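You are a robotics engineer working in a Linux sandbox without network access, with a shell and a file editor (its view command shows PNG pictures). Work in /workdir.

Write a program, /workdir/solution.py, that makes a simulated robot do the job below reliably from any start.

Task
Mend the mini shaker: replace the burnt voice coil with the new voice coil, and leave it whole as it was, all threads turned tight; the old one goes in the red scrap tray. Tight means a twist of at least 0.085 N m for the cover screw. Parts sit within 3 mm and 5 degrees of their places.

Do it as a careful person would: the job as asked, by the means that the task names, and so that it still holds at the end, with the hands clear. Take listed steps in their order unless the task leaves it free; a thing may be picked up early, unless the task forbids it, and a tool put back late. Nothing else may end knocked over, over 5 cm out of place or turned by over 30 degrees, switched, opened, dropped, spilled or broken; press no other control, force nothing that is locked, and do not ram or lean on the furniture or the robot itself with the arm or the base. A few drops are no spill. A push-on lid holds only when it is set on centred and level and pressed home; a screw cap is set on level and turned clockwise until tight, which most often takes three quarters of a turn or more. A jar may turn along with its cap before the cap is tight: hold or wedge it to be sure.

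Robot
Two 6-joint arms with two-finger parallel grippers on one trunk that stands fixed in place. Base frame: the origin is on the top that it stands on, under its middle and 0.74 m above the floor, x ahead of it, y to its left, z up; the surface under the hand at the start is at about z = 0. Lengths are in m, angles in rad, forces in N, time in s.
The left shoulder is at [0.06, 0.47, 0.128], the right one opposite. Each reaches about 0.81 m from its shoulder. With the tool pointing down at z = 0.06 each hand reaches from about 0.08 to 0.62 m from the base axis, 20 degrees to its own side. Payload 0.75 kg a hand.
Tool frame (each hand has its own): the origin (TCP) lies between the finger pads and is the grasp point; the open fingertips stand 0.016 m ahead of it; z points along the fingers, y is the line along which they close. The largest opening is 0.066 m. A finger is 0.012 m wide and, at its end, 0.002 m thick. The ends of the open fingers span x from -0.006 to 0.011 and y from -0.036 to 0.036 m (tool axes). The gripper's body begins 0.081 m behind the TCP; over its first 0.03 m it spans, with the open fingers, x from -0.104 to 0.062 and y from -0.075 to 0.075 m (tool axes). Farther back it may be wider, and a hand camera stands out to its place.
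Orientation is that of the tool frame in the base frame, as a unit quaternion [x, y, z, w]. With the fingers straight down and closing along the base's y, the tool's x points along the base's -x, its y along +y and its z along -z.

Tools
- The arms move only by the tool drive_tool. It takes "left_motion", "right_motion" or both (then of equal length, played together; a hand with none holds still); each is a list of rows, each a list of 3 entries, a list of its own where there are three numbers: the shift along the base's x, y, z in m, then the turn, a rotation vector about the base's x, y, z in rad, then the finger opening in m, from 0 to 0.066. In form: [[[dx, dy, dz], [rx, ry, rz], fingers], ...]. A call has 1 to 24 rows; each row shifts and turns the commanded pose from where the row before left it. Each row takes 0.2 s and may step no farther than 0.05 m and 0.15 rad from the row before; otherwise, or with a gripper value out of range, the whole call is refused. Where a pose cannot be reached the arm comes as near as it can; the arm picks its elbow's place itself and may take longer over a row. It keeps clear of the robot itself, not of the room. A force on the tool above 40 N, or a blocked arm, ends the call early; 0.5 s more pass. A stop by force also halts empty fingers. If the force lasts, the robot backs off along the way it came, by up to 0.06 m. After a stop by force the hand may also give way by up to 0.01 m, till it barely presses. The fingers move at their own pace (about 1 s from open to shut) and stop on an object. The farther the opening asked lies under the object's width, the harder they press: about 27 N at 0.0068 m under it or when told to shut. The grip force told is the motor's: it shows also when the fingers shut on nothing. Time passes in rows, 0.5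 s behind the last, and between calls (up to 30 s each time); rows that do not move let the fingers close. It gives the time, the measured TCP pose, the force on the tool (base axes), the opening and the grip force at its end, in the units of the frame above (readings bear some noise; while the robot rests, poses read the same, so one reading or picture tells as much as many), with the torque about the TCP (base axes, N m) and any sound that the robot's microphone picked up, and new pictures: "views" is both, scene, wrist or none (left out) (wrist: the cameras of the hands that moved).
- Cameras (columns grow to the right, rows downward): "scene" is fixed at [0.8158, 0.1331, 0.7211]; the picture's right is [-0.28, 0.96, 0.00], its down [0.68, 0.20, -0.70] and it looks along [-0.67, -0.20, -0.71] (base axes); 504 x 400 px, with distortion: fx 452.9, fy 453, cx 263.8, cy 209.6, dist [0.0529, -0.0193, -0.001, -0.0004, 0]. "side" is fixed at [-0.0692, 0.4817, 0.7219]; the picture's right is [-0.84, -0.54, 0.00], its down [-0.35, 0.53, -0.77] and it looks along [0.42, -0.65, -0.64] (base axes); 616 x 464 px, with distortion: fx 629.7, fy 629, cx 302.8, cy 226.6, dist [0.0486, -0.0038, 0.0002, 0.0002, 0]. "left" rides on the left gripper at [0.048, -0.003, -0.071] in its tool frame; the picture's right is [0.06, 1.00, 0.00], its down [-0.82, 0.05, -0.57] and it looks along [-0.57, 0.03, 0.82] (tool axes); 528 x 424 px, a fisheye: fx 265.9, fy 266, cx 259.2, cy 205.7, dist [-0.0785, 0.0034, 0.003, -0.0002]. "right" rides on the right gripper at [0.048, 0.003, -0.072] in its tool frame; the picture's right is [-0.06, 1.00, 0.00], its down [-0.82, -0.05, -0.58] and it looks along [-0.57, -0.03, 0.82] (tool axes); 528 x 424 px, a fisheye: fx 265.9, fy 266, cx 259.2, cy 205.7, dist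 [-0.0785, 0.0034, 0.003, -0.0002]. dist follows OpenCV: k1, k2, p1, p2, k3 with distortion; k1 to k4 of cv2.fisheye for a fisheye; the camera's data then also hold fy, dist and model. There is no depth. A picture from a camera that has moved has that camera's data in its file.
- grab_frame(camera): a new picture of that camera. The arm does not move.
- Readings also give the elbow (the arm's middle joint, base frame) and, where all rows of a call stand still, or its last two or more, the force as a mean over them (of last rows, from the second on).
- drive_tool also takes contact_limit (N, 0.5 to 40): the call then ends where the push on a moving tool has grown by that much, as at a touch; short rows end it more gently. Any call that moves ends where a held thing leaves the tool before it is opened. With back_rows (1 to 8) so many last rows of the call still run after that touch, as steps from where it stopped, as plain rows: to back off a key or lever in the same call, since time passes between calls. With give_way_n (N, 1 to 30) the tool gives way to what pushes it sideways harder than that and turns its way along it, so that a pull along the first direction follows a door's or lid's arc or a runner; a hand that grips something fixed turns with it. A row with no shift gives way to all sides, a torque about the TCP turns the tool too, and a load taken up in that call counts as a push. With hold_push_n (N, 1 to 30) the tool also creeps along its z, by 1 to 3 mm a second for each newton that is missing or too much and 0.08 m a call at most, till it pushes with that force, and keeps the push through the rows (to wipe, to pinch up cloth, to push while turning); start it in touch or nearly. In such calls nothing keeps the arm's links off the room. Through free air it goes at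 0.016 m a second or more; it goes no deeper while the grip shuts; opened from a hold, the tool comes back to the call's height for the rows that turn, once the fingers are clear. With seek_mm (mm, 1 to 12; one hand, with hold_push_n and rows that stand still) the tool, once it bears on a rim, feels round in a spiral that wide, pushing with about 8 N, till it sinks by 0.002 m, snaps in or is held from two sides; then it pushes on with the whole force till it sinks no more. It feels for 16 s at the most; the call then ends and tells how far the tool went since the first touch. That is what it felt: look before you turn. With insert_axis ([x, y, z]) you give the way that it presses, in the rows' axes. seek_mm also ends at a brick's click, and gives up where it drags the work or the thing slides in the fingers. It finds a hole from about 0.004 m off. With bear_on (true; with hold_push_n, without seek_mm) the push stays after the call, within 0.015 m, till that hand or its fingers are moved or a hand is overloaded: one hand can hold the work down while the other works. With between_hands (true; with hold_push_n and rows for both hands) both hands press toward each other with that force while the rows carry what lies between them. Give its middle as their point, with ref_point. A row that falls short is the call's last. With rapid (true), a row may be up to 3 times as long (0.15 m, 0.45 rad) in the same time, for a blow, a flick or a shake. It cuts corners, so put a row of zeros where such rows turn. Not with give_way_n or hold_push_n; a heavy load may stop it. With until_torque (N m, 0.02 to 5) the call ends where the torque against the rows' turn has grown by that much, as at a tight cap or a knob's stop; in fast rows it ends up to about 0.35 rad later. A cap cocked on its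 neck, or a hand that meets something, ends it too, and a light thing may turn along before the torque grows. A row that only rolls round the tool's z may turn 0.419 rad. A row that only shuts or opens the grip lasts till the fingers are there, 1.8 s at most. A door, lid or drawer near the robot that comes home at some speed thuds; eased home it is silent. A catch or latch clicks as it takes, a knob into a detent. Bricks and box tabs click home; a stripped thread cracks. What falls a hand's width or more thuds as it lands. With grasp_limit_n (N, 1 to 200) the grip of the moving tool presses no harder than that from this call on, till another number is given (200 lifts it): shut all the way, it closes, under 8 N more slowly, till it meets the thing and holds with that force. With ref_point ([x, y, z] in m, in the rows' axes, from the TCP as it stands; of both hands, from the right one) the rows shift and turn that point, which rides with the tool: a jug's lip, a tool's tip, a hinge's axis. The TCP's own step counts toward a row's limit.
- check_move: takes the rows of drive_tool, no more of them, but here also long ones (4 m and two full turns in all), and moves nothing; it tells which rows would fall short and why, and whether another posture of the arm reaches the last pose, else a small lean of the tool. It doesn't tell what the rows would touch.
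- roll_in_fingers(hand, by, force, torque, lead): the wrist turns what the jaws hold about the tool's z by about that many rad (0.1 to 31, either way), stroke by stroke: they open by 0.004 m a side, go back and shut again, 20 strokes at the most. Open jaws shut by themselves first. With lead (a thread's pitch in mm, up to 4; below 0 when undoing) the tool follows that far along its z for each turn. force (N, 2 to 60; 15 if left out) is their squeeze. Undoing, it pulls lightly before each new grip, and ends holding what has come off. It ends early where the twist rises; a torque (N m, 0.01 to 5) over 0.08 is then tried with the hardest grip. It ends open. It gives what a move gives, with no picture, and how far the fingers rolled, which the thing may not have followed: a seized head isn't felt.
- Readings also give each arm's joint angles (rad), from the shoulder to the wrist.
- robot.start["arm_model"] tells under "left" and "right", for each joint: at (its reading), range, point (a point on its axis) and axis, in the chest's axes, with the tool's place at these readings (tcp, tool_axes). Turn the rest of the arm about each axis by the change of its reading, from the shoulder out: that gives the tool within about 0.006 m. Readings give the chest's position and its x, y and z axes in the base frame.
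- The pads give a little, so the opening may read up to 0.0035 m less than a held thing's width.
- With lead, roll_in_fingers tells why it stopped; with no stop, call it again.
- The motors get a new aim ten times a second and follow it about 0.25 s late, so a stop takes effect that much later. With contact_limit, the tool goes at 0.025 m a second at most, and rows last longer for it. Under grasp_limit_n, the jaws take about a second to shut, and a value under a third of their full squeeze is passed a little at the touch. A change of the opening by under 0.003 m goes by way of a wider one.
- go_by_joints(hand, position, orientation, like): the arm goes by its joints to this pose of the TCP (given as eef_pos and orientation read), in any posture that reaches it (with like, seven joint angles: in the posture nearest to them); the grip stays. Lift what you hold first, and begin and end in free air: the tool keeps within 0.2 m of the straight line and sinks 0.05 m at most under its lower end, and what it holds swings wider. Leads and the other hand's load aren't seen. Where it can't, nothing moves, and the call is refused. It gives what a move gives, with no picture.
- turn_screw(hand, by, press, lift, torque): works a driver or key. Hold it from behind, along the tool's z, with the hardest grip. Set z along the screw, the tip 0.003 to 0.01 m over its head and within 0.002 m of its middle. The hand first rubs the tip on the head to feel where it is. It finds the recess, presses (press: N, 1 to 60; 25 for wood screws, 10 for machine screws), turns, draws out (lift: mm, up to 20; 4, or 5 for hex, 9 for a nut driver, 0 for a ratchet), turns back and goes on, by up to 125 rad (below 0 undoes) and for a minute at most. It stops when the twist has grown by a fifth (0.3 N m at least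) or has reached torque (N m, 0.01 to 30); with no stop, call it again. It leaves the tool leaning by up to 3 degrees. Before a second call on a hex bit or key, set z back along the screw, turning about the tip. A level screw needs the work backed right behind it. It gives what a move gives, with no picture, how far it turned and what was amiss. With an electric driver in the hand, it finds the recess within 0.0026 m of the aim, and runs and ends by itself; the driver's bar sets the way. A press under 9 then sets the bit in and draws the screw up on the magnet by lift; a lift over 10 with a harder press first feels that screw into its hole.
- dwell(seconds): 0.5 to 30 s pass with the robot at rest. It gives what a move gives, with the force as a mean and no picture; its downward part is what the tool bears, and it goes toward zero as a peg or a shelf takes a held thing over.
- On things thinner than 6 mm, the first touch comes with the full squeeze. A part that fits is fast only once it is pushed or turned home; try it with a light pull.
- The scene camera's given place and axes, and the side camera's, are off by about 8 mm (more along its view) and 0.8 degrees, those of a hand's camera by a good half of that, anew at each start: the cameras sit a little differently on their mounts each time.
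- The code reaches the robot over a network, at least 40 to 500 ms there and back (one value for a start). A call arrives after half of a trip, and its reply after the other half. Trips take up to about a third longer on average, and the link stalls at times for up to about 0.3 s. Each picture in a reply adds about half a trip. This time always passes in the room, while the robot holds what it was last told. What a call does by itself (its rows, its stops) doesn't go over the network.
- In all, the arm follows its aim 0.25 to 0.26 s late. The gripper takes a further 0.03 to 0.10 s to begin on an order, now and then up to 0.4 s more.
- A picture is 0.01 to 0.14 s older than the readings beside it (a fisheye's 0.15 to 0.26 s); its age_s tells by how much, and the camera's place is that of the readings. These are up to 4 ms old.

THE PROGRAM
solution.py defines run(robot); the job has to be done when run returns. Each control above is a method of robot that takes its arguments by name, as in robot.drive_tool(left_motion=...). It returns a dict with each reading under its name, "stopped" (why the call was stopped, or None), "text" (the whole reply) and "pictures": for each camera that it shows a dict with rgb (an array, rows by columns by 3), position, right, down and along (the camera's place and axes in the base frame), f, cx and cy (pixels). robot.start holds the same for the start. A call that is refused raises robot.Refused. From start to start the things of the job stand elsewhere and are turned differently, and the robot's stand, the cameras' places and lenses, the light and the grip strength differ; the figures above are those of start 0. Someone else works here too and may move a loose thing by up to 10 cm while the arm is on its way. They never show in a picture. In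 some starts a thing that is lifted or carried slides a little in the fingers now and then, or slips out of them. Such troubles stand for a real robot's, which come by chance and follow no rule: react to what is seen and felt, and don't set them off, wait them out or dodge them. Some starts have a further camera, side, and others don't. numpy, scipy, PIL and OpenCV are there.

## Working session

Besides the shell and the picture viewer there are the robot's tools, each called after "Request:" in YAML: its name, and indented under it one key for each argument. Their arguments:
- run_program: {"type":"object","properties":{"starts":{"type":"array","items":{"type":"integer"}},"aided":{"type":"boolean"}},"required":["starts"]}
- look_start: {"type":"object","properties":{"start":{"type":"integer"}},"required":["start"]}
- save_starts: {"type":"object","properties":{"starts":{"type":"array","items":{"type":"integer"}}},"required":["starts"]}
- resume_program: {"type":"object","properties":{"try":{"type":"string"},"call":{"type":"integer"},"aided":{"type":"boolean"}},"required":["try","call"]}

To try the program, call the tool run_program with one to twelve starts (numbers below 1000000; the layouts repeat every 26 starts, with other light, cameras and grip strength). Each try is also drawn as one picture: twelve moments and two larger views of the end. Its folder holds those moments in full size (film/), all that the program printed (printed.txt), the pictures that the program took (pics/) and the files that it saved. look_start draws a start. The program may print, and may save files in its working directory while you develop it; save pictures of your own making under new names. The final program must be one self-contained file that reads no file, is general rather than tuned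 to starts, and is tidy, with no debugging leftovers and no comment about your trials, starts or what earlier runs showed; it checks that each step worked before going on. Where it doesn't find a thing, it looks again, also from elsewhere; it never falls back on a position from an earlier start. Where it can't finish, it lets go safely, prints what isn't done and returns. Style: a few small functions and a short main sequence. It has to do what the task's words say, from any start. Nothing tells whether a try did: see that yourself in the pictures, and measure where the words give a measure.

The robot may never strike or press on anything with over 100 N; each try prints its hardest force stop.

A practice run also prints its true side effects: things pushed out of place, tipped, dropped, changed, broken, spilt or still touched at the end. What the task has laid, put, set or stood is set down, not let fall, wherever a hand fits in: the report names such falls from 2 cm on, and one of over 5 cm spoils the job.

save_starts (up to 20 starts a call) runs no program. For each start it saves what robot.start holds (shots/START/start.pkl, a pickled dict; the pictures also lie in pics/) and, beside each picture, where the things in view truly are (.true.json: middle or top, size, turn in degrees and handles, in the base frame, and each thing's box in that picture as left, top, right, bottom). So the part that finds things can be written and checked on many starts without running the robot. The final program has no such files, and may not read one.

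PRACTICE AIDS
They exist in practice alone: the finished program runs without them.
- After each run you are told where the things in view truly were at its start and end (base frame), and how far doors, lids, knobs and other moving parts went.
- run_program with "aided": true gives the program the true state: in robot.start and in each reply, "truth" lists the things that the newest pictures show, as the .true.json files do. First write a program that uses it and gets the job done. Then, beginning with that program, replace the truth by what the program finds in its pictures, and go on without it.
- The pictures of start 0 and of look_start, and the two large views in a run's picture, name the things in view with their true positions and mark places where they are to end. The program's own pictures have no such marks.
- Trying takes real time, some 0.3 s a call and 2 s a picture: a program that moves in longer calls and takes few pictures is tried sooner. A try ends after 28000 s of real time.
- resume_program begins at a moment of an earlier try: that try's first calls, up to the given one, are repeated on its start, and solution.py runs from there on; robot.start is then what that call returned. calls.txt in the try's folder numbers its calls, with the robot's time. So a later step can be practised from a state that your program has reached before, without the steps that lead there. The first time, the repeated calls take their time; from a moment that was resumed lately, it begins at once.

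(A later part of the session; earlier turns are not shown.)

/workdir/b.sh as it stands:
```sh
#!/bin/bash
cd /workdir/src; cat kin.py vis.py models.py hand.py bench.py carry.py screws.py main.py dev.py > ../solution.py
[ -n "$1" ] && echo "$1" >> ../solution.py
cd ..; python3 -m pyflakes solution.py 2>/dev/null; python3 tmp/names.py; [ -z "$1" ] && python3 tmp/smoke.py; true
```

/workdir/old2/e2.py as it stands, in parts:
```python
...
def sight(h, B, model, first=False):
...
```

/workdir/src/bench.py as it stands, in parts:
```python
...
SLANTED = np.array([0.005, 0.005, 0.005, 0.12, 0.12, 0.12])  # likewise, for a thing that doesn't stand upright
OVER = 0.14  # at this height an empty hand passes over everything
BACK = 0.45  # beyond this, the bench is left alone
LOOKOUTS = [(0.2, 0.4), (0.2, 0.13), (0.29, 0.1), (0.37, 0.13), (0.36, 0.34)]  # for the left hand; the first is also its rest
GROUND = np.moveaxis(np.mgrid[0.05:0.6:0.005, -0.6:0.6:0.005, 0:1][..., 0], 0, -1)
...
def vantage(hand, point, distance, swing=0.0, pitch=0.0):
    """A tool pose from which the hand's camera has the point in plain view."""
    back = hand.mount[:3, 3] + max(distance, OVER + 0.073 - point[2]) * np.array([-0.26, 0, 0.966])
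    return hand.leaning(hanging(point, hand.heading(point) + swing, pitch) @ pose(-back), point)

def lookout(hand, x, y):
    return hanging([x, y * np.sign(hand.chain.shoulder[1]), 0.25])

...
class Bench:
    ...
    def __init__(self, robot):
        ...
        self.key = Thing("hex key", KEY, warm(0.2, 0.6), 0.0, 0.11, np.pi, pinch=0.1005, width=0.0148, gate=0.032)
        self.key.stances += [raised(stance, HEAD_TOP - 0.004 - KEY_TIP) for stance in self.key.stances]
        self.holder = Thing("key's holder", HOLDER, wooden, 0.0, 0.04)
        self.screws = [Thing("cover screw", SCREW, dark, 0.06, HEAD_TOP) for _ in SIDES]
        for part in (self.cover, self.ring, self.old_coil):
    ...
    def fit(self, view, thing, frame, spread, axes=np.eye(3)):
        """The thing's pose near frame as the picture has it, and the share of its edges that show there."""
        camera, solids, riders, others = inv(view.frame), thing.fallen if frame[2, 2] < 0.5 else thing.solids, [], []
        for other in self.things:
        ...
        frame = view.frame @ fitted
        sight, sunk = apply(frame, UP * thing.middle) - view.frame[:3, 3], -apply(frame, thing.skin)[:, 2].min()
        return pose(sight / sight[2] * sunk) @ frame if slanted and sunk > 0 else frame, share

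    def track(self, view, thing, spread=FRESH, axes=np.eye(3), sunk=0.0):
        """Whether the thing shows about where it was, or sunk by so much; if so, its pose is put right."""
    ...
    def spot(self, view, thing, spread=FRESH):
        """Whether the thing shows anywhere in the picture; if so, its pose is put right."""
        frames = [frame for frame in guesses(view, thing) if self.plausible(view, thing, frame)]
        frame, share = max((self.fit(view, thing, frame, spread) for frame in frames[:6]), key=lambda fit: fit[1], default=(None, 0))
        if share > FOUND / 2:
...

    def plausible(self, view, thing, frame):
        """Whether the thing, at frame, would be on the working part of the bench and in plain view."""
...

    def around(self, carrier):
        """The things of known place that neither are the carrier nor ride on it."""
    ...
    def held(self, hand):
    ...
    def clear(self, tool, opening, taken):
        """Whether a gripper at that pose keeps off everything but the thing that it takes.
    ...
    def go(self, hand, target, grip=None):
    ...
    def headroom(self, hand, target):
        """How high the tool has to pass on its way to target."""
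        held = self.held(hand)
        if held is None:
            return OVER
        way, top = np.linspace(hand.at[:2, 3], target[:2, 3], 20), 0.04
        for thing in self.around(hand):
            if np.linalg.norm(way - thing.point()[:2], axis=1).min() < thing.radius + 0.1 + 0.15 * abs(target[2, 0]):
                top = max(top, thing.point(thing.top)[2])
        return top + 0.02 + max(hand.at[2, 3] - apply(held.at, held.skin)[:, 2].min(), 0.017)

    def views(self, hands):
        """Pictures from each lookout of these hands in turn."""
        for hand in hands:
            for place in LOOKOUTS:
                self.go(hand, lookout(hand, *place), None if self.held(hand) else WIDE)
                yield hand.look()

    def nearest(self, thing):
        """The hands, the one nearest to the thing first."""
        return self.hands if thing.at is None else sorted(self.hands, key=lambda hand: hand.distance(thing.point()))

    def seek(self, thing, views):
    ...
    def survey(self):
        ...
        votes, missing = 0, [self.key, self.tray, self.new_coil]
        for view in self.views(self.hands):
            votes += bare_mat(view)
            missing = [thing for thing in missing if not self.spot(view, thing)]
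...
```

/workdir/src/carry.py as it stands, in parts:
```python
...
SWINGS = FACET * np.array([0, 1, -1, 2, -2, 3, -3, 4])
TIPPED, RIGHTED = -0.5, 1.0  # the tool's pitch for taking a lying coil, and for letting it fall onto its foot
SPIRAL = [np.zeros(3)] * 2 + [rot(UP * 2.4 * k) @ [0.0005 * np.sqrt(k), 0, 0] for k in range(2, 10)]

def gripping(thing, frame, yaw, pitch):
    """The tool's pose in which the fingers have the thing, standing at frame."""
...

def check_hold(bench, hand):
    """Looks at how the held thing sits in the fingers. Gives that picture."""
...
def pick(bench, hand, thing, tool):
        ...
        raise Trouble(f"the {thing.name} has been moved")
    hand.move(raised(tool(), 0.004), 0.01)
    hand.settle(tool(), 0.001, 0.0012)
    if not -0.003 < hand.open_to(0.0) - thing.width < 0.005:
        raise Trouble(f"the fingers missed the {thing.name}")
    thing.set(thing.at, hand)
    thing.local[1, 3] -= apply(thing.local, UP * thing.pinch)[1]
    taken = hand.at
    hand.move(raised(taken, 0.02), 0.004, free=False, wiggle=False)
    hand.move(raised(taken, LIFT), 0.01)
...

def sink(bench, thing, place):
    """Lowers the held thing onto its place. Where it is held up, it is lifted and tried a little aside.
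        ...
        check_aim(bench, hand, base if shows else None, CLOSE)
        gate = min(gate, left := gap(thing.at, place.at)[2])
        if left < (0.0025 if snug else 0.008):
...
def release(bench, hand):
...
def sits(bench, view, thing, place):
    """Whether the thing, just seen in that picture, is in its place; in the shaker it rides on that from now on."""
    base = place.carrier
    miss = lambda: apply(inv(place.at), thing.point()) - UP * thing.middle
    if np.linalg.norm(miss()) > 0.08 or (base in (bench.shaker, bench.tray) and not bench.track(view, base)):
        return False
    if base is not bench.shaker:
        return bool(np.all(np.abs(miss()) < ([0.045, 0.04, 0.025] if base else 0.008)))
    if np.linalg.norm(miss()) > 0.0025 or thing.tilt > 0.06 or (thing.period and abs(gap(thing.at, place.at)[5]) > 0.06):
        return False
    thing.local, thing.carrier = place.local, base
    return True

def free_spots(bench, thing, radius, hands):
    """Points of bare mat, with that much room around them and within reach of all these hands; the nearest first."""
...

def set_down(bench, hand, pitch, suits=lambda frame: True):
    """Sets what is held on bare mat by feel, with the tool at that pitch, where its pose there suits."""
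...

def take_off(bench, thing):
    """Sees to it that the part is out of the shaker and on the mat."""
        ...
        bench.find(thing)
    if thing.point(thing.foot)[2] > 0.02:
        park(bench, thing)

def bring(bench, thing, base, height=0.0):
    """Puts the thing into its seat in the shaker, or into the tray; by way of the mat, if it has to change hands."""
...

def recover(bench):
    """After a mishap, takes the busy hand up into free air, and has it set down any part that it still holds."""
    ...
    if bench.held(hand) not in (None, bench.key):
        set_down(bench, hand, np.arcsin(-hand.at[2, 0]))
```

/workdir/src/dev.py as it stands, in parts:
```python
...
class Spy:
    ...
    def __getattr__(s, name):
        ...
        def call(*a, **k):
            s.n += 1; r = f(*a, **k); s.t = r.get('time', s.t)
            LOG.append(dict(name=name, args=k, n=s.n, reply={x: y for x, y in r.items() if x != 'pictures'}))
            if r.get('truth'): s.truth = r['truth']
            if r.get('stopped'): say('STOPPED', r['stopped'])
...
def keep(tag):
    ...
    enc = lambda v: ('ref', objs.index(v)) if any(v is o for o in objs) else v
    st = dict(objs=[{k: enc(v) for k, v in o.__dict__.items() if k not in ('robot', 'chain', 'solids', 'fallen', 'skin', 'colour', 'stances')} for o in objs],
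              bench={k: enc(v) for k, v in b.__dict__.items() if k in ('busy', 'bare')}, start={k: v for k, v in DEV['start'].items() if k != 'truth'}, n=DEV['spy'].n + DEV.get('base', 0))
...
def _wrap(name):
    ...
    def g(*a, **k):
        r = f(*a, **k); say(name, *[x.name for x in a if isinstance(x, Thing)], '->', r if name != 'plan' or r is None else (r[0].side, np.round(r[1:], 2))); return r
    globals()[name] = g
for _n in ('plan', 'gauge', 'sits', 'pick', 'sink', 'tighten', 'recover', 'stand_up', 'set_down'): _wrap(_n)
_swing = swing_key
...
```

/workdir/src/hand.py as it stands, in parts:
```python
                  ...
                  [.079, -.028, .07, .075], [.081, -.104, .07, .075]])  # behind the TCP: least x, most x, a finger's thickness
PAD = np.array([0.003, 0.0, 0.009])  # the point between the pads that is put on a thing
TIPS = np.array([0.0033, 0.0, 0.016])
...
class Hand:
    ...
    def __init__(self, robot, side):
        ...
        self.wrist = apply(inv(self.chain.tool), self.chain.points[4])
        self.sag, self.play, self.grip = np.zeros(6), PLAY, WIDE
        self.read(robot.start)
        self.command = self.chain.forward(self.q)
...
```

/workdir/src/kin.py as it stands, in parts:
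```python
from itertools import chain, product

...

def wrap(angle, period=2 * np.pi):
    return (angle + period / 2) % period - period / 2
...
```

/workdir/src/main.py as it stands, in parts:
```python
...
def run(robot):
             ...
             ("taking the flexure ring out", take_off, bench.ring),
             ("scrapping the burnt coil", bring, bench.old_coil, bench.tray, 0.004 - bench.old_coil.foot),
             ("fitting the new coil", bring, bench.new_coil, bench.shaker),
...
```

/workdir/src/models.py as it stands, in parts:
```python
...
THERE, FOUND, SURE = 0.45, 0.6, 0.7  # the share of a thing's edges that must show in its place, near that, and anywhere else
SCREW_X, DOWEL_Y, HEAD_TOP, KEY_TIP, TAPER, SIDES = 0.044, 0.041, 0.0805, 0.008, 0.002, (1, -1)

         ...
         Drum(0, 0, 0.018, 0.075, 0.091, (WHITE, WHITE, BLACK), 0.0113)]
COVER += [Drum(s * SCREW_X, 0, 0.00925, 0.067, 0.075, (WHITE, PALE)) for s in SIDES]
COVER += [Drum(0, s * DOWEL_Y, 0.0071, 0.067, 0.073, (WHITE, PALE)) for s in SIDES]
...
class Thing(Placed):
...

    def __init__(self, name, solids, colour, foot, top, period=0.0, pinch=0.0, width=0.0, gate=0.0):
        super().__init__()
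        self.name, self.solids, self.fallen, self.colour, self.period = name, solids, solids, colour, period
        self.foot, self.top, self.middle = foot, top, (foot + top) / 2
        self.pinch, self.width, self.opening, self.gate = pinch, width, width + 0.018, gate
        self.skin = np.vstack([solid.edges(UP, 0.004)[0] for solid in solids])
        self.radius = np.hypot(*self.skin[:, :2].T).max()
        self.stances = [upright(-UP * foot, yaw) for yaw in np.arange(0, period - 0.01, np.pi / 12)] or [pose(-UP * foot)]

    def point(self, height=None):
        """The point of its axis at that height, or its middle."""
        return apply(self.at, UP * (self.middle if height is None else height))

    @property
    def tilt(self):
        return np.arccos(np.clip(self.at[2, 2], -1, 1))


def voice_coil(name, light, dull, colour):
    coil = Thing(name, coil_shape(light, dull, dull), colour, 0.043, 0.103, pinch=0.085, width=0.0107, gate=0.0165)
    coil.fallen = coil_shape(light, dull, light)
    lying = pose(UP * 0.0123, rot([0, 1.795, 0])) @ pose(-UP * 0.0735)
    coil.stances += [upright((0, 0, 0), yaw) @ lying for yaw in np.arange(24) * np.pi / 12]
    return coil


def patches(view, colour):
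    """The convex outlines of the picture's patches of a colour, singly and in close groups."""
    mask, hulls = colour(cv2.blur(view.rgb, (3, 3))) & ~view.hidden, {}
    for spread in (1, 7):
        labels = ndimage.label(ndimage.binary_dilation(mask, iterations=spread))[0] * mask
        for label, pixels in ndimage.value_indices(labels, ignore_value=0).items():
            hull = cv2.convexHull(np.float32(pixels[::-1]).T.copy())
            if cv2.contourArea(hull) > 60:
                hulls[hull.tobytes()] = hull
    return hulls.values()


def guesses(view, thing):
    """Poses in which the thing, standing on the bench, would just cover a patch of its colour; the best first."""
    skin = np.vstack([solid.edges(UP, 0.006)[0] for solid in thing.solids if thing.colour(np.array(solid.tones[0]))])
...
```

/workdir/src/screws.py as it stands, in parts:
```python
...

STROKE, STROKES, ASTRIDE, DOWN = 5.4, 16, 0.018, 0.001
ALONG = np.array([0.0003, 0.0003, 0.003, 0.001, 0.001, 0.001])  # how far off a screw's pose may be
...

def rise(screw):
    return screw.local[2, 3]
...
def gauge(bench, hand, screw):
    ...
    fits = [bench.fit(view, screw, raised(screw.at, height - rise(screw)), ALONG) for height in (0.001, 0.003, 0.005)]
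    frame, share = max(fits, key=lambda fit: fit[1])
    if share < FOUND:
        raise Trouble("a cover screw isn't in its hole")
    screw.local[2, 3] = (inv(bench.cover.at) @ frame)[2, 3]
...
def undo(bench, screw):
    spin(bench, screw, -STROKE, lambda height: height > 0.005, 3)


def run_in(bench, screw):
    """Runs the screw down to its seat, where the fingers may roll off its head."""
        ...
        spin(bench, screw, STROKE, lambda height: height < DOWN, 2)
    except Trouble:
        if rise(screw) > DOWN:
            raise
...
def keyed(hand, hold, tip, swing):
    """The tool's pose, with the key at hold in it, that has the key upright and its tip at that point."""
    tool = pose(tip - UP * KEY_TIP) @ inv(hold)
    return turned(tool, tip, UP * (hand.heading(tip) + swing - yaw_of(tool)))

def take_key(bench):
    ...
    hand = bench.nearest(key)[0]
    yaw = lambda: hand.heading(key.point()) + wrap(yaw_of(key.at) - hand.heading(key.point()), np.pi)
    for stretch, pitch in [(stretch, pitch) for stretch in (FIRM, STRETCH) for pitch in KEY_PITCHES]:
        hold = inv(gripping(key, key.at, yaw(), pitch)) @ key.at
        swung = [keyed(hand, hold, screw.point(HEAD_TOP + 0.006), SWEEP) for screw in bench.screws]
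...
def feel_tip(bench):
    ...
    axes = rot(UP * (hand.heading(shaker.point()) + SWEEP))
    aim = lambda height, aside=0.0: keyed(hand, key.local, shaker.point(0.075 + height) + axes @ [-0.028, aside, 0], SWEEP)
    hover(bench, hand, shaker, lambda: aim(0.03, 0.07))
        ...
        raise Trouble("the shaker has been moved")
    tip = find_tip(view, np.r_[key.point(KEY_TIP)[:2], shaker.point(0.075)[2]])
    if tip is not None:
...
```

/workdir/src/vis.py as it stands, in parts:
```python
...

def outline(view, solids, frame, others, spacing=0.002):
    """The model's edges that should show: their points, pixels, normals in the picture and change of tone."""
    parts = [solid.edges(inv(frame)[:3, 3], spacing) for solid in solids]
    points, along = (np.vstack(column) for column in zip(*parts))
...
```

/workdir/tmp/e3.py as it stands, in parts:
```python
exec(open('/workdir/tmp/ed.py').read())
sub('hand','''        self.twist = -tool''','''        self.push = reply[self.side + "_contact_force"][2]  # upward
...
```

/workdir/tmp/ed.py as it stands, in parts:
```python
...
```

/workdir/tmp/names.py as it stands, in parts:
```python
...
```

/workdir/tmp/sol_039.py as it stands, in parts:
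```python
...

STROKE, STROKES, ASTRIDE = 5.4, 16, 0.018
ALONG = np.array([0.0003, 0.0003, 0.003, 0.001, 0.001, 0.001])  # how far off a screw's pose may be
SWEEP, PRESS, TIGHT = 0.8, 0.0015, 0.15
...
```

View /workdir/tmp/m.png

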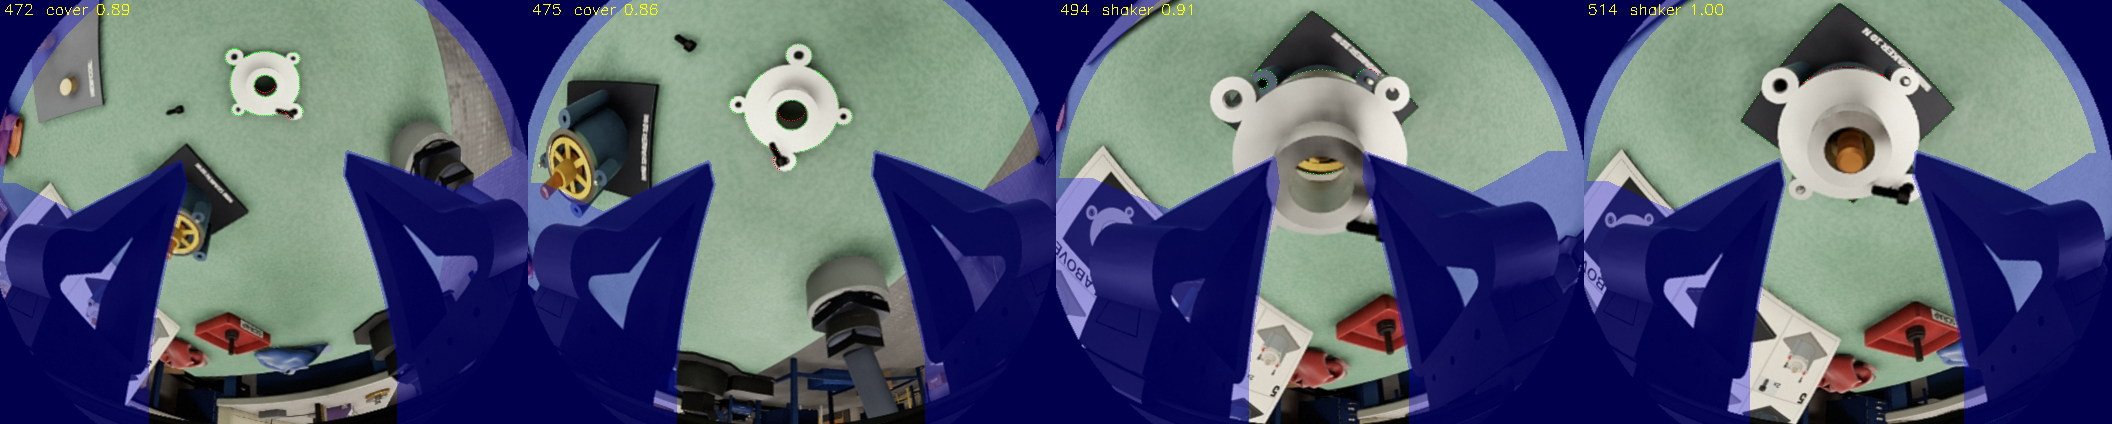

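```bash
cd /workdir && mkdir -p old3 && cp src/{kin,vis,models,hand,bench,carry,screws,main,dev}.py old3/ && cat > tmp/e4.py <<'EOF'
exec(open('/workdir/tmp/ed.py').read())
sub('kin','from itertools import chain, product','from itertools import chain, islice, product')
sub('kin','''def wrap(''','''def facing(frame, pivot, yaw):
    """The frame turned about the vertical through a point, to that yaw."""
    return turned(frame, pivot, UP * (yaw - yaw_of(frame)))


def wrap(''')
# ---- models
sub('models','''SCREW_X, DOWEL_Y, HEAD_TOP, KEY_TIP, TAPER, SIDES = 0.044, 0.041, 0.0805, 0.008, 0.002, (1, -1)''',
'''SCREW_X, DOWEL_Y, SIDES = 0.044, 0.041, (1, -1)
DECK, HEAD_TOP, KEY_TIP, TAPER = 0.075, 0.0805, 0.008, 0.002  # heights of the cover's flat, a screw's head and the key's tip''')
cut('models','    def __init__(self, name, solids, colour, foot','def patches(','''    def __init__(self, name, solids, colour, foot, top, period=0.0, pinch=0.0, width=0.0, gate=0.0):
        super().__init__()
        self.name, self.solids, self.fallen, self.colour, self.period = name, solids, solids, colour, period
        self.foot, self.top, self.middle = foot, top, (foot + top) / 2
        self.pinch, self.width, self.opening, self.gate = pinch, width, width + min(width, 0.018), gate
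        self.skin = np.vstack([solid.edges(UP, 0.004)[0] for solid in solids])
        self.radius = np.hypot(*self.skin[:, :2].T).max()
        self.standing = self.resting(0.0)
        self.stances = [upright(UP * level, yaw) @ self.standing for level in ([0, foot, foot + gate] if gate else [0])
                        for yaw in np.arange(0, max(period - 0.01, 0.01), np.pi / 12)]

    def resting(self, tilt):
        """Its pose at that tilt, on the bench and with its middle over the origin."""
        frame = pose(turn=rot([0, tilt, 0])) @ pose(-UP * self.middle)
        return raised(frame, -self.bottom(frame))

    def may_lie(self, tilt, *levels):
        self.lying = self.resting(tilt)
        self.stances += [upright(UP * level, yaw) @ self.lying for level in levels for yaw in np.arange(24) * np.pi / 12]
        return self

    def bottom(self, frame):
        """The height of its lowest point, at frame."""
        return apply(frame, self.skin)[:, 2].min()

    def point(self, height=None):
        """The point of its axis at that height, or its middle."""
        return apply(self.at, UP * (self.middle if height is None else height))

    @property
    def stance(self):
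        return self.lying if lies(self.at) else self.standing


def tilt_of(frame):
    return np.arccos(np.clip(frame[2, 2], -1, 1))


def lies(frame):
    return tilt_of(frame) > 1


def voice_coil(name, light, dull, colour):
    coil = Thing(name, coil_shape(light, dull, dull), colour, 0.043, 0.103, pinch=0.085, width=0.0107, gate=0.0165)
    coil.fallen, coil.opening = coil_shape(light, dull, light), 0.029
    return coil.may_lie(1.795, 0)


def cover_screw():
    return Thing("cover screw", SCREW, dark, 0.06, HEAD_TOP, pinch=0.0775, width=0.0087, gate=0.009).may_lie(1.45, 0, DECK)


''')
cut('models','def patches(',None,'''def patches(view, colour, others):
    """The convex outlines of the patches of a colour that the other things don't account for, singly and in close groups."""
    mask, hulls = colour(cv2.blur(view.rgb, (3, 3))) & ~view.hidden, {}
    known = np.zeros_like(mask)
    known[mask] = colour(trace(others, view.rays(np.argwhere(mask)[:, ::-1]))[1])
    mask &= ~ndimage.binary_dilation(known, iterations=2)
    for spread in (1, 7):
        labels = ndimage.label(ndimage.binary_dilation(mask, iterations=spread))[0] * mask
        for label, pixels in ndimage.value_indices(labels, ignore_value=0).items():
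            hull = cv2.convexHull(np.float32(pixels[::-1]).T.copy())
            if cv2.contourArea(hull) > 40:
                hulls[hull.tobytes()] = hull
    return hulls.values()


def guesses(view, thing, others):
    """Poses in which the thing, in one of its stances, would just cover a patch of its colour; the best first."""
    skin = np.vstack([solid.edges(UP, 0.006)[0] for solid in thing.solids if thing.colour(np.array(solid.tones[0]))])
    found = []

    def middle(hull):
        moments = cv2.moments(hull)
        return view.on_level(np.array([moments["m10"], moments["m01"]]) / max(moments["m00"], 1), level)

    for patch, stance in product(patches(view, thing.colour, others), thing.stances):
        level = apply(stance, skin)[:, 2].mean()
        frame = pose(middle(patch) * [1, 1, 0]) @ stance
        for _ in range(3):
            drawn = cv2.convexHull(np.float32(view.project(apply(frame, skin))))
            frame = pose(middle(patch) - middle(drawn)) @ frame
        common = cv2.intersectConvexConvex(patch, drawn)[0]
        found.append((common / (cv2.contourArea(patch) + cv2.contourArea(drawn) - common), frame))
    return [frame for overlap, frame in sorted(found, key=lambda entry: -entry[0]) if overlap > 0.55]
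''')
sub('models','''COVER += [Drum(s * SCREW_X, 0, 0.00925, 0.067, 0.075, (WHITE, PALE)) for s in SIDES]''','''COVER += [Drum(s * SCREW_X, 0, 0.00925, 0.067, 0.075, (WHITE, PALE)) for s in SIDES]''')
# ---- vision: small things get more edge points
sub('vis','''def outline(view, solids, frame, others, spacing=0.002):''','''def outline(view, solids, frame, others):''')
sub('vis','''    parts = [solid.edges(inv(frame)[:3, 3], spacing) for solid in solids]''','''    parts = [solid.edges(inv(frame)[:3, 3], 0.002 if len(solids) > 2 else 0.001) for solid in solids]''')
# ---- bench
sub('bench','''        self.key.stances += [raised(stance, HEAD_TOP - 0.004 - KEY_TIP) for stance in self.key.stances]
''','''        self.key.stances = [upright(UP * level, yaw) for level in (0, HEAD_TOP - 0.004 - KEY_TIP) for yaw in np.arange(12) * np.pi / 12]
''')
sub('bench','''[Thing("cover screw", SCREW, dark, 0.06, HEAD_TOP) for _ in SIDES]''','''[cover_screw() for _ in SIDES]''')
sub('bench','thing.fallen if frame[2, 2] < 0.5 else thing.solids','thing.fallen if lies(frame) else thing.solids')
cut('bench','        sight, sunk = apply(frame','    def track(','''        sight, drops = apply(frame, UP * thing.middle) - view.frame[:3, 3], LEVELS - thing.bottom(frame)
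        drop = min(drops, key=abs)
        return pose(sight / sight[2] * drop) @ frame if slanted and (drops[0] > 0 or abs(drop) < 0.006) else frame, share

''')
sub('bench','''OVER = 0.14  # at this height an empty hand passes over everything''','''OVER = 0.124  # higher than anything on the bench
LEVELS = np.array([0.0, 0.008, DECK])  # of the mat, the spares board and the cover''')
sub('bench','max(distance, OVER + 0.073 - point[2])','max(distance, OVER + 0.089 - point[2])')
cut('bench','        frames = [frame for frame in guesses','        frame, share = max(','''        others = [(other.solids, inv(view.frame) @ other.at) for other in self.around(thing)]
        frames = islice((frame for frame in guesses(view, thing, others) if self.plausible(view, thing, frame, others)), 6)
''')
sub('bench','for frame in frames[:6])','for frame in frames)')
cut('bench','    def plausible(','    def around(','''    def plausible(self, view, thing, frame, others):
        """Whether the thing, at frame, would rest on the working part of the bench or on the shaker, and in plain view."""
        point, seen = apply(frame, UP * thing.middle), apply(inv(view.frame) @ frame, thing.skin)
        return 0.03 < point[0] < 0.52 and abs(point[1]) < 0.6 and min(hand.distance(point) for hand in self.hands) > 0.14 \\
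            and (thing.bottom(frame) < 0.02 or np.hypot(*(point - self.shaker.point())[:2]) < 0.055) \\
            and unit(view.frame[:3, 3] - point)[2] > 0.6 and view.shows(view.pixels(seen)).mean() > 0.75 \\
            and np.mean(trace(others, unit(seen))[0] > np.linalg.norm(seen, axis=1) - 0.002) > 0.5

''')
cut('bench','        held = self.held(hand)\n        if held is None:\n            return OVER','    def nearest(','''        held = self.held(hand)
        bulk = BULK if held is None else np.vstack([BULK, apply(held.local, held.skin)])
        hang = -(bulk @ np.c_[hand.at[2, :3], target[2, :3]]).min()
        if held is None:
            return OVER + hang
        way, top = np.linspace(hand.at[:2, 3], target[:2, 3], 20), 0.04
        sweep = 0.1 + 0.15 * max(abs(hand.at[2, 0]), abs(target[2, 0]))
        for thing in self.around(hand):
            if np.linalg.norm(way - thing.point()[:2], axis=1).min() < thing.radius + sweep:
                top = max(top, thing.point(thing.top)[2])
        return top + 0.02 + hang

    def views(self, hands, heights=(0.25, 0.14)):
        """Pictures from each lookout of these hands in turn."""
        for height, hand, place in product(heights, hands, LOOKOUTS):
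            if height > 0.2 or not self.held(hand):
                self.go(hand, lookout(hand, *place, height), None if self.held(hand) else WIDE)
                yield hand.look()

''')
sub('bench','''def lookout(hand, x, y):
    return hanging([x, y * np.sign(hand.chain.shoulder[1]), 0.25])''','''def lookout(hand, x, y, height=0.25):
    return hanging([x, y * np.sign(hand.chain.shoulder[1]), height])''')
sub('bench','''        for view in self.views(self.hands):
            votes''','''        for view in self.views(self.hands, [0.25]):
            votes''')
sub('hand','''PAD = np.array(''','''BULK = np.array([[x, 0, -behind] for behind, least, most, _ in GIRTH for x in (least, most)])
PAD = np.array(''')
sub('hand','''self.sag, self.play, self.grip = np.zeros(6), PLAY, WIDE''','''self.sag, self.play, self.grip = np.zeros(6), PLAY, WIDE
        self.pitch = 0.0  # the tool's, when it last took a thing''')
# ---- carrying
cut('carry','TIPPED, RIGHTED','SPIRAL','''PITCHES = np.arange(7, -5, -1) / 10
''')
cut('carry','def gripping(','def check_hold(','''def bearing(frame):
    """The yaw of a thing at frame; of a lying one, the way that its foot points."""
    return np.arctan2(-frame[1, 2], -frame[0, 2]) if lies(frame) else yaw_of(frame)


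def gripping(thing, frame, swing, pitch):
    """The tool's pose in which the fingers have the thing at frame, turned by swing from its bearing."""
    tool = hanging(apply(frame, UP * thing.pinch), bearing(frame) + swing, pitch) @ pose(-PAD)
    return raised(tool, max(thing.bottom(frame) - apply(tool, FINGER)[:, 2].min(), 0))


def workable(bench, hand, thing, tool, stretch=STRETCH):
    """Whether the hand can come down to that pose, with its fingers open for the thing."""
    return -0.95 < -tool[2, 0] < 0.7 and hand.reaches(tool, stretch=stretch) and hand.reaches(raised(tool, LIFT)) \\
        and bench.clear(raised(tool, 0.004), thing.opening, thing)


def grasps(hand, thing, frame):
    """The swings at which the fingers fit the thing at frame, the handiest first."""
    if lies(frame):
        return 0.0, np.pi
    swing = hand.heading(frame[:3, 3]) - yaw_of(frame)
    return swing - (wrap(swing, FACET) if thing.period else 0.0) + SWINGS


def plan(bench, thing, start, goal, keep_yaw):
    """The hand, its swing and pitch for taking the thing from start to goal, and the thing's pose there; or None.

    A lying thing that has to end upright is taken with the tool tipped towards its foot, and brought with it tipped back.
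    """
    best = 0.7 if lies(start) and not lies(goal) else 0.0
    pitches = sorted(PITCHES, key=lambda pitch: abs(pitch - best) + (pitch < 0 and not lies(start)))
    ends = [apply(frame, UP * thing.middle) for frame in (start, goal)]
    hands = sorted(bench.hands, key=lambda hand: max(map(hand.distance, ends)))
    for (stretch, pitch), hand in product(chain(product([FIRM], pitches[:5]), product([STRETCH], pitches)), hands):
        for swing in grasps(hand, thing, start):
            tool = gripping(thing, start, swing, pitch)
            if workable(bench, hand, thing, tool, stretch):
                hold = inv(tool) @ start
                tool = goal @ inv(hold)
                for tool in [tool] if keep_yaw else [facing(tool, ends[1], yaw) for yaw in hand.heading(ends[1]) + SWINGS]:
                    if workable(bench, hand, thing, tool, stretch):
                        return hand, swing, pitch, tool @ hold
    return None


''')
sub('carry','''    hand.move(raised(tool(), 0.004), 0.01)
    hand.settle(tool(), 0.001, 0.0012)
''','''    hand.move(raised(tool(), 0.004), 0.01)
    hand.settle(hand.arched(tool(), 0.004 * lies(thing.at)), 0.001, 0.0012)
    if lies(thing.at):
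        hand.lower(tool())
        hand.relax()
''')
sub('carry','''    taken = hand.at
''','''    taken, hand.pitch = hand.at, np.arcsin(-hand.at[2, 0])
''')
sub('carry','''left := gap(thing.at, place.at)[2])''','''left := astray(thing, place)[2])''')
sub('carry','''def sink(''','''def astray(thing, place):
    """How far the thing's middle is from where it is in that place."""
    return thing.point() - apply(place.at, UP * thing.middle)


def sink(''')
cut('carry','    base = place.carrier\n    miss = lambda','    thing.local, thing.carrier = place.local, base','''    base = place.carrier
    if np.linalg.norm(astray(thing, place)) > 0.08 or (base in (bench.shaker, bench.tray) and not bench.track(view, base)):
        return False
    miss = astray(thing, place)
    if base is not bench.shaker:
        return np.hypot(*miss[:2]) < 0.04 and abs(miss[2]) < 0.025
    if np.linalg.norm(miss) > 0.0025 or tilt_of(thing.at) > 0.06 or (thing.period and abs(gap(thing.at, place.at)[5]) > 0.06):
        return False
''')
cut('carry','def set_down(','def take_off(','''def set_down(bench, hand):
    """Sets what is held on bare mat by feel, the way up that it was taken."""
    thing = bench.held(hand)
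    for spot, swing in product(free_spots(bench, thing, [hand]), SWINGS):
        tool = hanging(spot, hand.heading(spot) + swing, hand.pitch)
        tool = pose(spot - apply(tool @ thing.local, UP * thing.middle)) @ tool
        tool = raised(tool, -min(thing.bottom(tool @ thing.local), apply(tool, FINGER)[:, 2].min()))
        if workable(bench, hand, thing, tool):
            bench.go(hand, raised(tool, LIFT))
            hand.move(raised(tool, 0.012), 0.015)
            hand.lower(raised(tool, -0.01))
            return release(bench, hand)
    raise Trouble(f"there is no room for the {thing.name}")


def transfer(bench, thing, place, keep_yaw=False):
    """Takes the thing to its place with one hand. Gives False if neither hand can."""
    way, planned = plan(bench, thing, thing.at, place.at, keep_yaw), thing.at
    if way is None:
        return False
    hand, swing, pitch, goal = way
    place.set(goal, place.carrier)
    for wanted in filter(None, (place.carrier, thing.carrier or thing)):
        bench.find(wanted, hand)
    if np.abs(apply(thing.at, thing.skin) - apply(planned, thing.skin)).max() > 0.015:
        raise Trouble(f"the {thing.name} has been moved")
    pick(bench, hand, thing, lambda: gripping(thing, thing.at, swing, pitch))
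    put(bench, thing, place)
    return True


def park(bench, thing):
    """Sets the thing aside on the mat."""
    if not any(transfer(bench, thing, Placed(pose(spot) @ thing.stance)) for spot in free_spots(bench, thing, bench.nearest(thing)[:1])):
        raise Trouble(f"there is no room for the {thing.name}")


def lay_out(bench, thing, goal):
    """Sets the thing on the mat so that a hand can take it on to goal, even if it should shift a little."""
    hands = bench.nearest(thing)[:1] + [min(bench.hands, key=lambda hand: hand.distance(goal[:3, 3]))]
    for spot, yaw in product(free_spots(bench, thing, hands), hands[1].heading(goal[:3, 3]) + SWINGS):
        frames = [upright(spot, yaw + slip) @ thing.stance for slip in (0, 0.2, -0.2)]
        if all(plan(bench, thing, frame, goal, bool(thing.period)) for frame in frames) and transfer(bench, thing, Placed(frames[0]), True):
            return
    raise Trouble(f"there is no room for the {thing.name}")


''')
cut('carry','def free_spots(','def set_down(','''def free_spots(bench, thing, hands):
    """Points of bare mat, with room for the thing and within reach of all these hands; the nearest first."""
    away = lambda point: np.linalg.norm(GROUND[..., :2] - point[:2], axis=-1)
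    room = ndimage.distance_transform_edt(bench.bare) * 0.005
    for other in bench.around(thing):
        room = np.minimum(room, away(other.point()) - other.radius - 0.02)
    room -= max(thing.radius, 0.03)
    cost = away(thing.point()) + 4 * np.maximum(0.035 - room, 0)
    for hand in hands:
        cost += 3 * np.maximum(np.abs(away(hand.chain.shoulder) - 0.39) - 0.13, 0)
    cost[(room < 0.005) | (np.abs(GROUND[..., :2] - [0.28, 0]) > [0.14, 0.46]).any(-1)] = np.inf
    for _ in range(30):
        if np.isfinite(cost).any():
            point = GROUND.reshape(-1, 3)[cost.argmin()]
            cost[away(point) < 0.04] = np.inf
            yield point


''')
sub('carry','    if thing.point(thing.foot)[2] > 0.02:','    if thing.bottom(thing.at) > 0.02:')
cut('carry','def bring(','def recover(','''def bring(bench, thing, base, offset=(0, 0, 0)):
    """Puts the thing into its seat in the shaker, or into the tray; by way of the mat, if no hand can do so at once."""
    if base.at is None:
        bench.find(base)
    for _ in range(4):
        view = None if thing.carrier else bench.find(thing)
        place = Placed(raised(thing.stance, 0.004) if base is bench.tray else pose(offset), base)
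        if (view and sits(bench, view, thing, place)) or transfer(bench, thing, place, bool(thing.period)):
            return
        lay_out(bench, thing, place.at)
    raise Trouble(f"the {thing.name} can't be brought to the {base.name}")


''')
sub('carry','set_down(bench, hand, np.arcsin(-hand.at[2, 0]))','set_down(bench, hand)')
sub('main','bring, bench.old_coil, bench.tray, 0.004 - bench.old_coil.foot)','bring, bench.old_coil, bench.tray)')
# ---- screws
sub('screws','''    if share < FOUND:
        raise Trouble("a cover screw isn't in its hole")''','''    if share < THERE:
        raise Missing("a cover screw isn't in its hole")''')
sub('screws','''def rise(screw):''','''class Missing(Trouble):
    pass


def rise(screw):''')
sub('screws','STROKE, STROKES, ASTRIDE, DOWN = 5.4, 16, 0.018, 0.001','STROKE, STROKES, ASTRIDE = 5.4, 16, 0.018\nDOWN, FREE = 0.001, 0.006  # how far a screw stands out when it is near its seat, and when it is off its thread')
sub('screws','lambda height: height > 0.005, 3)','lambda height: height > FREE - 0.001, 3)')
sub('screws','''def run_in(bench, screw):''','''def fetch(bench, screw):
    """Seeks a screw that has jumped out of the cover, and sets it back into its hole."""
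    hole = np.r_[screw.local[:2, 3], FREE]
    screw.local = screw.carrier = None
    try:
        bring(bench, screw, bench.shaker, hole)
    finally:
        if screw.carrier in bench.hands:
            recover(bench)
        screw.local, screw.carrier = pose(hole), bench.cover


def run_in(bench, screw):''')
sub('screws','''    except Trouble:
        if rise(screw) > DOWN:''','''    except Missing:
        recover(bench)
        fetch(bench, screw)
        raise
    except Trouble:
        if rise(screw) > DOWN:''')
sub('screws','''    tool = pose(tip - UP * KEY_TIP) @ inv(hold)
    return turned(tool, tip, UP * (hand.heading(tip) + swing - yaw_of(tool)))''','''    return facing(pose(tip - UP * KEY_TIP) @ inv(hold), tip, hand.heading(tip) + swing)''')
sub('screws','''    yaw = lambda: hand.heading(key.point()) + wrap(yaw_of(key.at) - hand.heading(key.point()), np.pi)
    for stretch, pitch in [(stretch, pitch) for stretch in (FIRM, STRETCH) for pitch in KEY_PITCHES]:
        hold = inv(gripping(key, key.at, yaw(), pitch)) @ key.at''','''    swing = np.pi * round((hand.heading(key.point()) - yaw_of(key.at)) / np.pi)
    for stretch, pitch in product((FIRM, STRETCH), KEY_PITCHES):
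        hold = inv(gripping(key, key.at, swing, pitch)) @ key.at''')
sub('screws','gripping(key, key.at, yaw(), pitch))','gripping(key, key.at, swing, pitch))')
sub('screws','shaker.point(0.075 + height)','shaker.point(DECK + height)')
sub('screws','shaker.point(0.075)[2]','shaker.point(DECK)[2]')
sub('dev',"'stand_up', 'set_down')","'lay_out', 'fetch', 'set_down', 'tap_key')")
sub('dev',"r = f(*a, **k); say(name, *[x.name for x in a if isinstance(x, Thing)], '->', r if name != 'plan' or r is None else (r[0].side, np.round(r[1:], 2))); return r",
 "r = f(*a, **k)\n        if name != 'plan' or r and a[2] is not None and np.allclose(a[2], a[1].at): say(name, *[x.name for x in a if isinstance(x, Thing)], '->', r if name != 'plan' else (r[0].side, np.round(r[1:3], 2), 'to', (r[3][:3, 3] * 1e3).round(), 'yaw %.0f' % np.degrees(bearing(r[3]))))\n        return r")
sub('dev',"'colour', 'stances')}","'colour', 'stances', 'standing', 'lying')}")
EOF
python3 tmp/e4.py; ./b.sh 2>&1 | cut -c1-200
cat > tmp/s1.py <<'EOF'
exec(open('/workdir/tmp/lib.py').read())
import time
ims=[]
for run,ns in (('045_start74',(442,448,450,453,455,458,491,494,500)),('041_start53',(472,475,478,481,514,517))):
    b,V=load(run)
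    for v in V:
        if not ns[0]<=v.n<=ns[-1]+1: continue
        restore(b,v.fits[-1]['things'] if v.fits else v.entry['things'])
        if v.fits and v.fits[-1]['thing']==1 and v.fits[-1]['share']>.6 and b.cover.carrier is None: b.cover.set(v.fits[-1]['after'])
        out=[]; t0=time.time()
        for s in b.screws: s.local=s.carrier=None
        for s in b.screws:
            if b.spot(v,s): out.append('%s b%.0f t%.0f'%((s.point()*1e3).round(1),np.degrees(np.arctan2(-s.at[1,2],-s.at[0,2])),np.degrees(tilt_of(s.at))))
            else: break
        print(run[-2:],v.n,'cam z %.0f'%(v.frame[2,3]*1e3),out,'%.1fs'%(time.time()-t0))
EOF
python3 tmp/s1.py
```

```text
unused: ['DOWEL_Y', '_', 'last', 'omit', 'resume', 'truth']
Not done: finding the shaker, looking over the bench, undoing the first screw, undoing the second screw, taking the cover off, taking the flexure ring out, scrapping the burnt coil, fitting the new co
screw, undoing the second screw, taking the cover off, taking the flexure ring out, scrapping the burnt coil, fitting the new coil, fitting the flexure ring, fitting the cover, running the first screw
[30 0] END cpu 5

74 442 cam z 150 [] 0.6s
74 448 cam z 222 ['[ 287.8 -146.8    5.6] b-151 t74'] 3.1s
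74 450 cam z 205 ['[ 288.5 -146.8    5.7] b-152 t74'] 2.8s
74 453 cam z 231 [] 1.3s
74 455 cam z 207 ['[ 287.7 -146.9    5.6] b-151 t75'] 2.9s
74 458 cam z 129 ['[ 287.5 -147.1    5.4] b-151 t76'] 3.1s
74 465 cam z 153 [] 1.0s
74 469 cam z 216 [] 1.1s
74 471 cam z 189 [] 1.1s
74 488 cam z 164 [] 0.9s
74 491 cam z 200 ['[231.5 -32.9  80.4] b-7 t76'] 3.0s
74 495 cam z 219 ['[ 284.7 -145.     5.8] b-142 t73', '[230.8 -31.4  80.5] b-9 t75'] 3.4s
74 500 cam z 176 [] 0.5s
53 472 cam z 285 ['[ 264.2 -153.5    5.9] b-8 t73', '[ 147.3 -101.3    4.7] b138 t80'] 3.5s
53 475 cam z 205 ['[ 265.4 -152.9    5.7] b-9 t74'] 3.2s
53 478 cam z 229 [] 0.8s
53 481 cam z 205 ['[ 264.9 -153.4    5.6] b-8 t75'] 2.1s
53 483 cam z 139 ['[ 264.7 -154.1    5.4] b-8 t76'] 1.6s
53 490 cam z 154 ['[ 264.9 -154.     5.4] b-8 t76'] 1.9s
53 494 cam z 219 [] 1.1s
53 496 cam z 193 [] 0.9s
53 511 cam z 170 ['[311.2  -1.7  79.3] b-44 t83'] 2.1s
53 514 cam z 200 ['[310.9  -1.3  79.3] b-44 t84'] 2.8s
53 518 cam z 222 ['[ 266.7 -150.7    5.5] b-14 t76'] 3.6s
```

```bash
cd /workdir && cat > tmp/s2.py <<'EOF'
exec(open('/workdir/tmp/lib.py').read())
ims=[]
for run,ns in (('045_start74',(458,491)),('041_start53',(483,511))):
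    b,V=load(run)
    for v in V:
        if v.n not in ns: continue
        restore(b,v.fits[-1]['things'])
        for s in b.screws: s.local=s.carrier=None
        s=b.screws[0]; b.spot(v,s); cam=inv(v.frame)
        others=[(o.solids,cam@o.at) for o in b.around(s)]
        P,px,N,ch=outline(v,s.solids,cam@s.at,others); off,st=find_edges(v,px,N,ch,2); ok=(st>.25)&(abs(off)<.8); c=v.project(s.point()).round()
        ims.append(draw(v,[(px[ok],(0,255,0)),(px[~ok],(0,0,255))],np.r_[c-35,c+35],6))
sheet(ims,4)
EOF
python3 tmp/s2.py; python3 - <<'EOF'
import json,glob
for f in sorted(glob.glob('/workdir/shots/0/pics/*.true.json'))[:2]:
    d=json.load(open(f)); d=d if isinstance(d,list) else d.get('things',d)
    for t in d:
        if 'screw' in t['name']: print(t)
EOF
```

```text
{'name': 'cover screw', 'centre': [0.266, -0.038, 0.07], 'size': [0.01, 0.01, 0.021], 'yaw': -85.0, 'tilt': 0, 'foot_top_z': [0.06, 0.081], 'box': [117, 18, 134, 33]}
{'name': 'cover screw', 'centre': [0.274, -0.126, 0.07], 'size': [0.01, 0.01, 0.021], 'yaw': -85.0, 'tilt': 0, 'foot_top_z': [0.06, 0.081], 'box': [54, 43, 69, 60]}
{'name': 'cover screw', 'centre': [0.266, -0.038, 0.07], 'size': [0.01, 0.01, 0.021], 'yaw': -85.0, 'tilt': 0, 'foot_top_z': [0.06, 0.081], 'box': [386, 47, 402, 61]}
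{'name': 'cover screw', 'centre': [0.274, -0.126, 0.07], 'size': [0.01, 0.01, 0.021], 'yaw': -85.0, 'tilt': 0, 'foot_top_z': [0.06, 0.081], 'box': [292, 44, 305, 56]}
```

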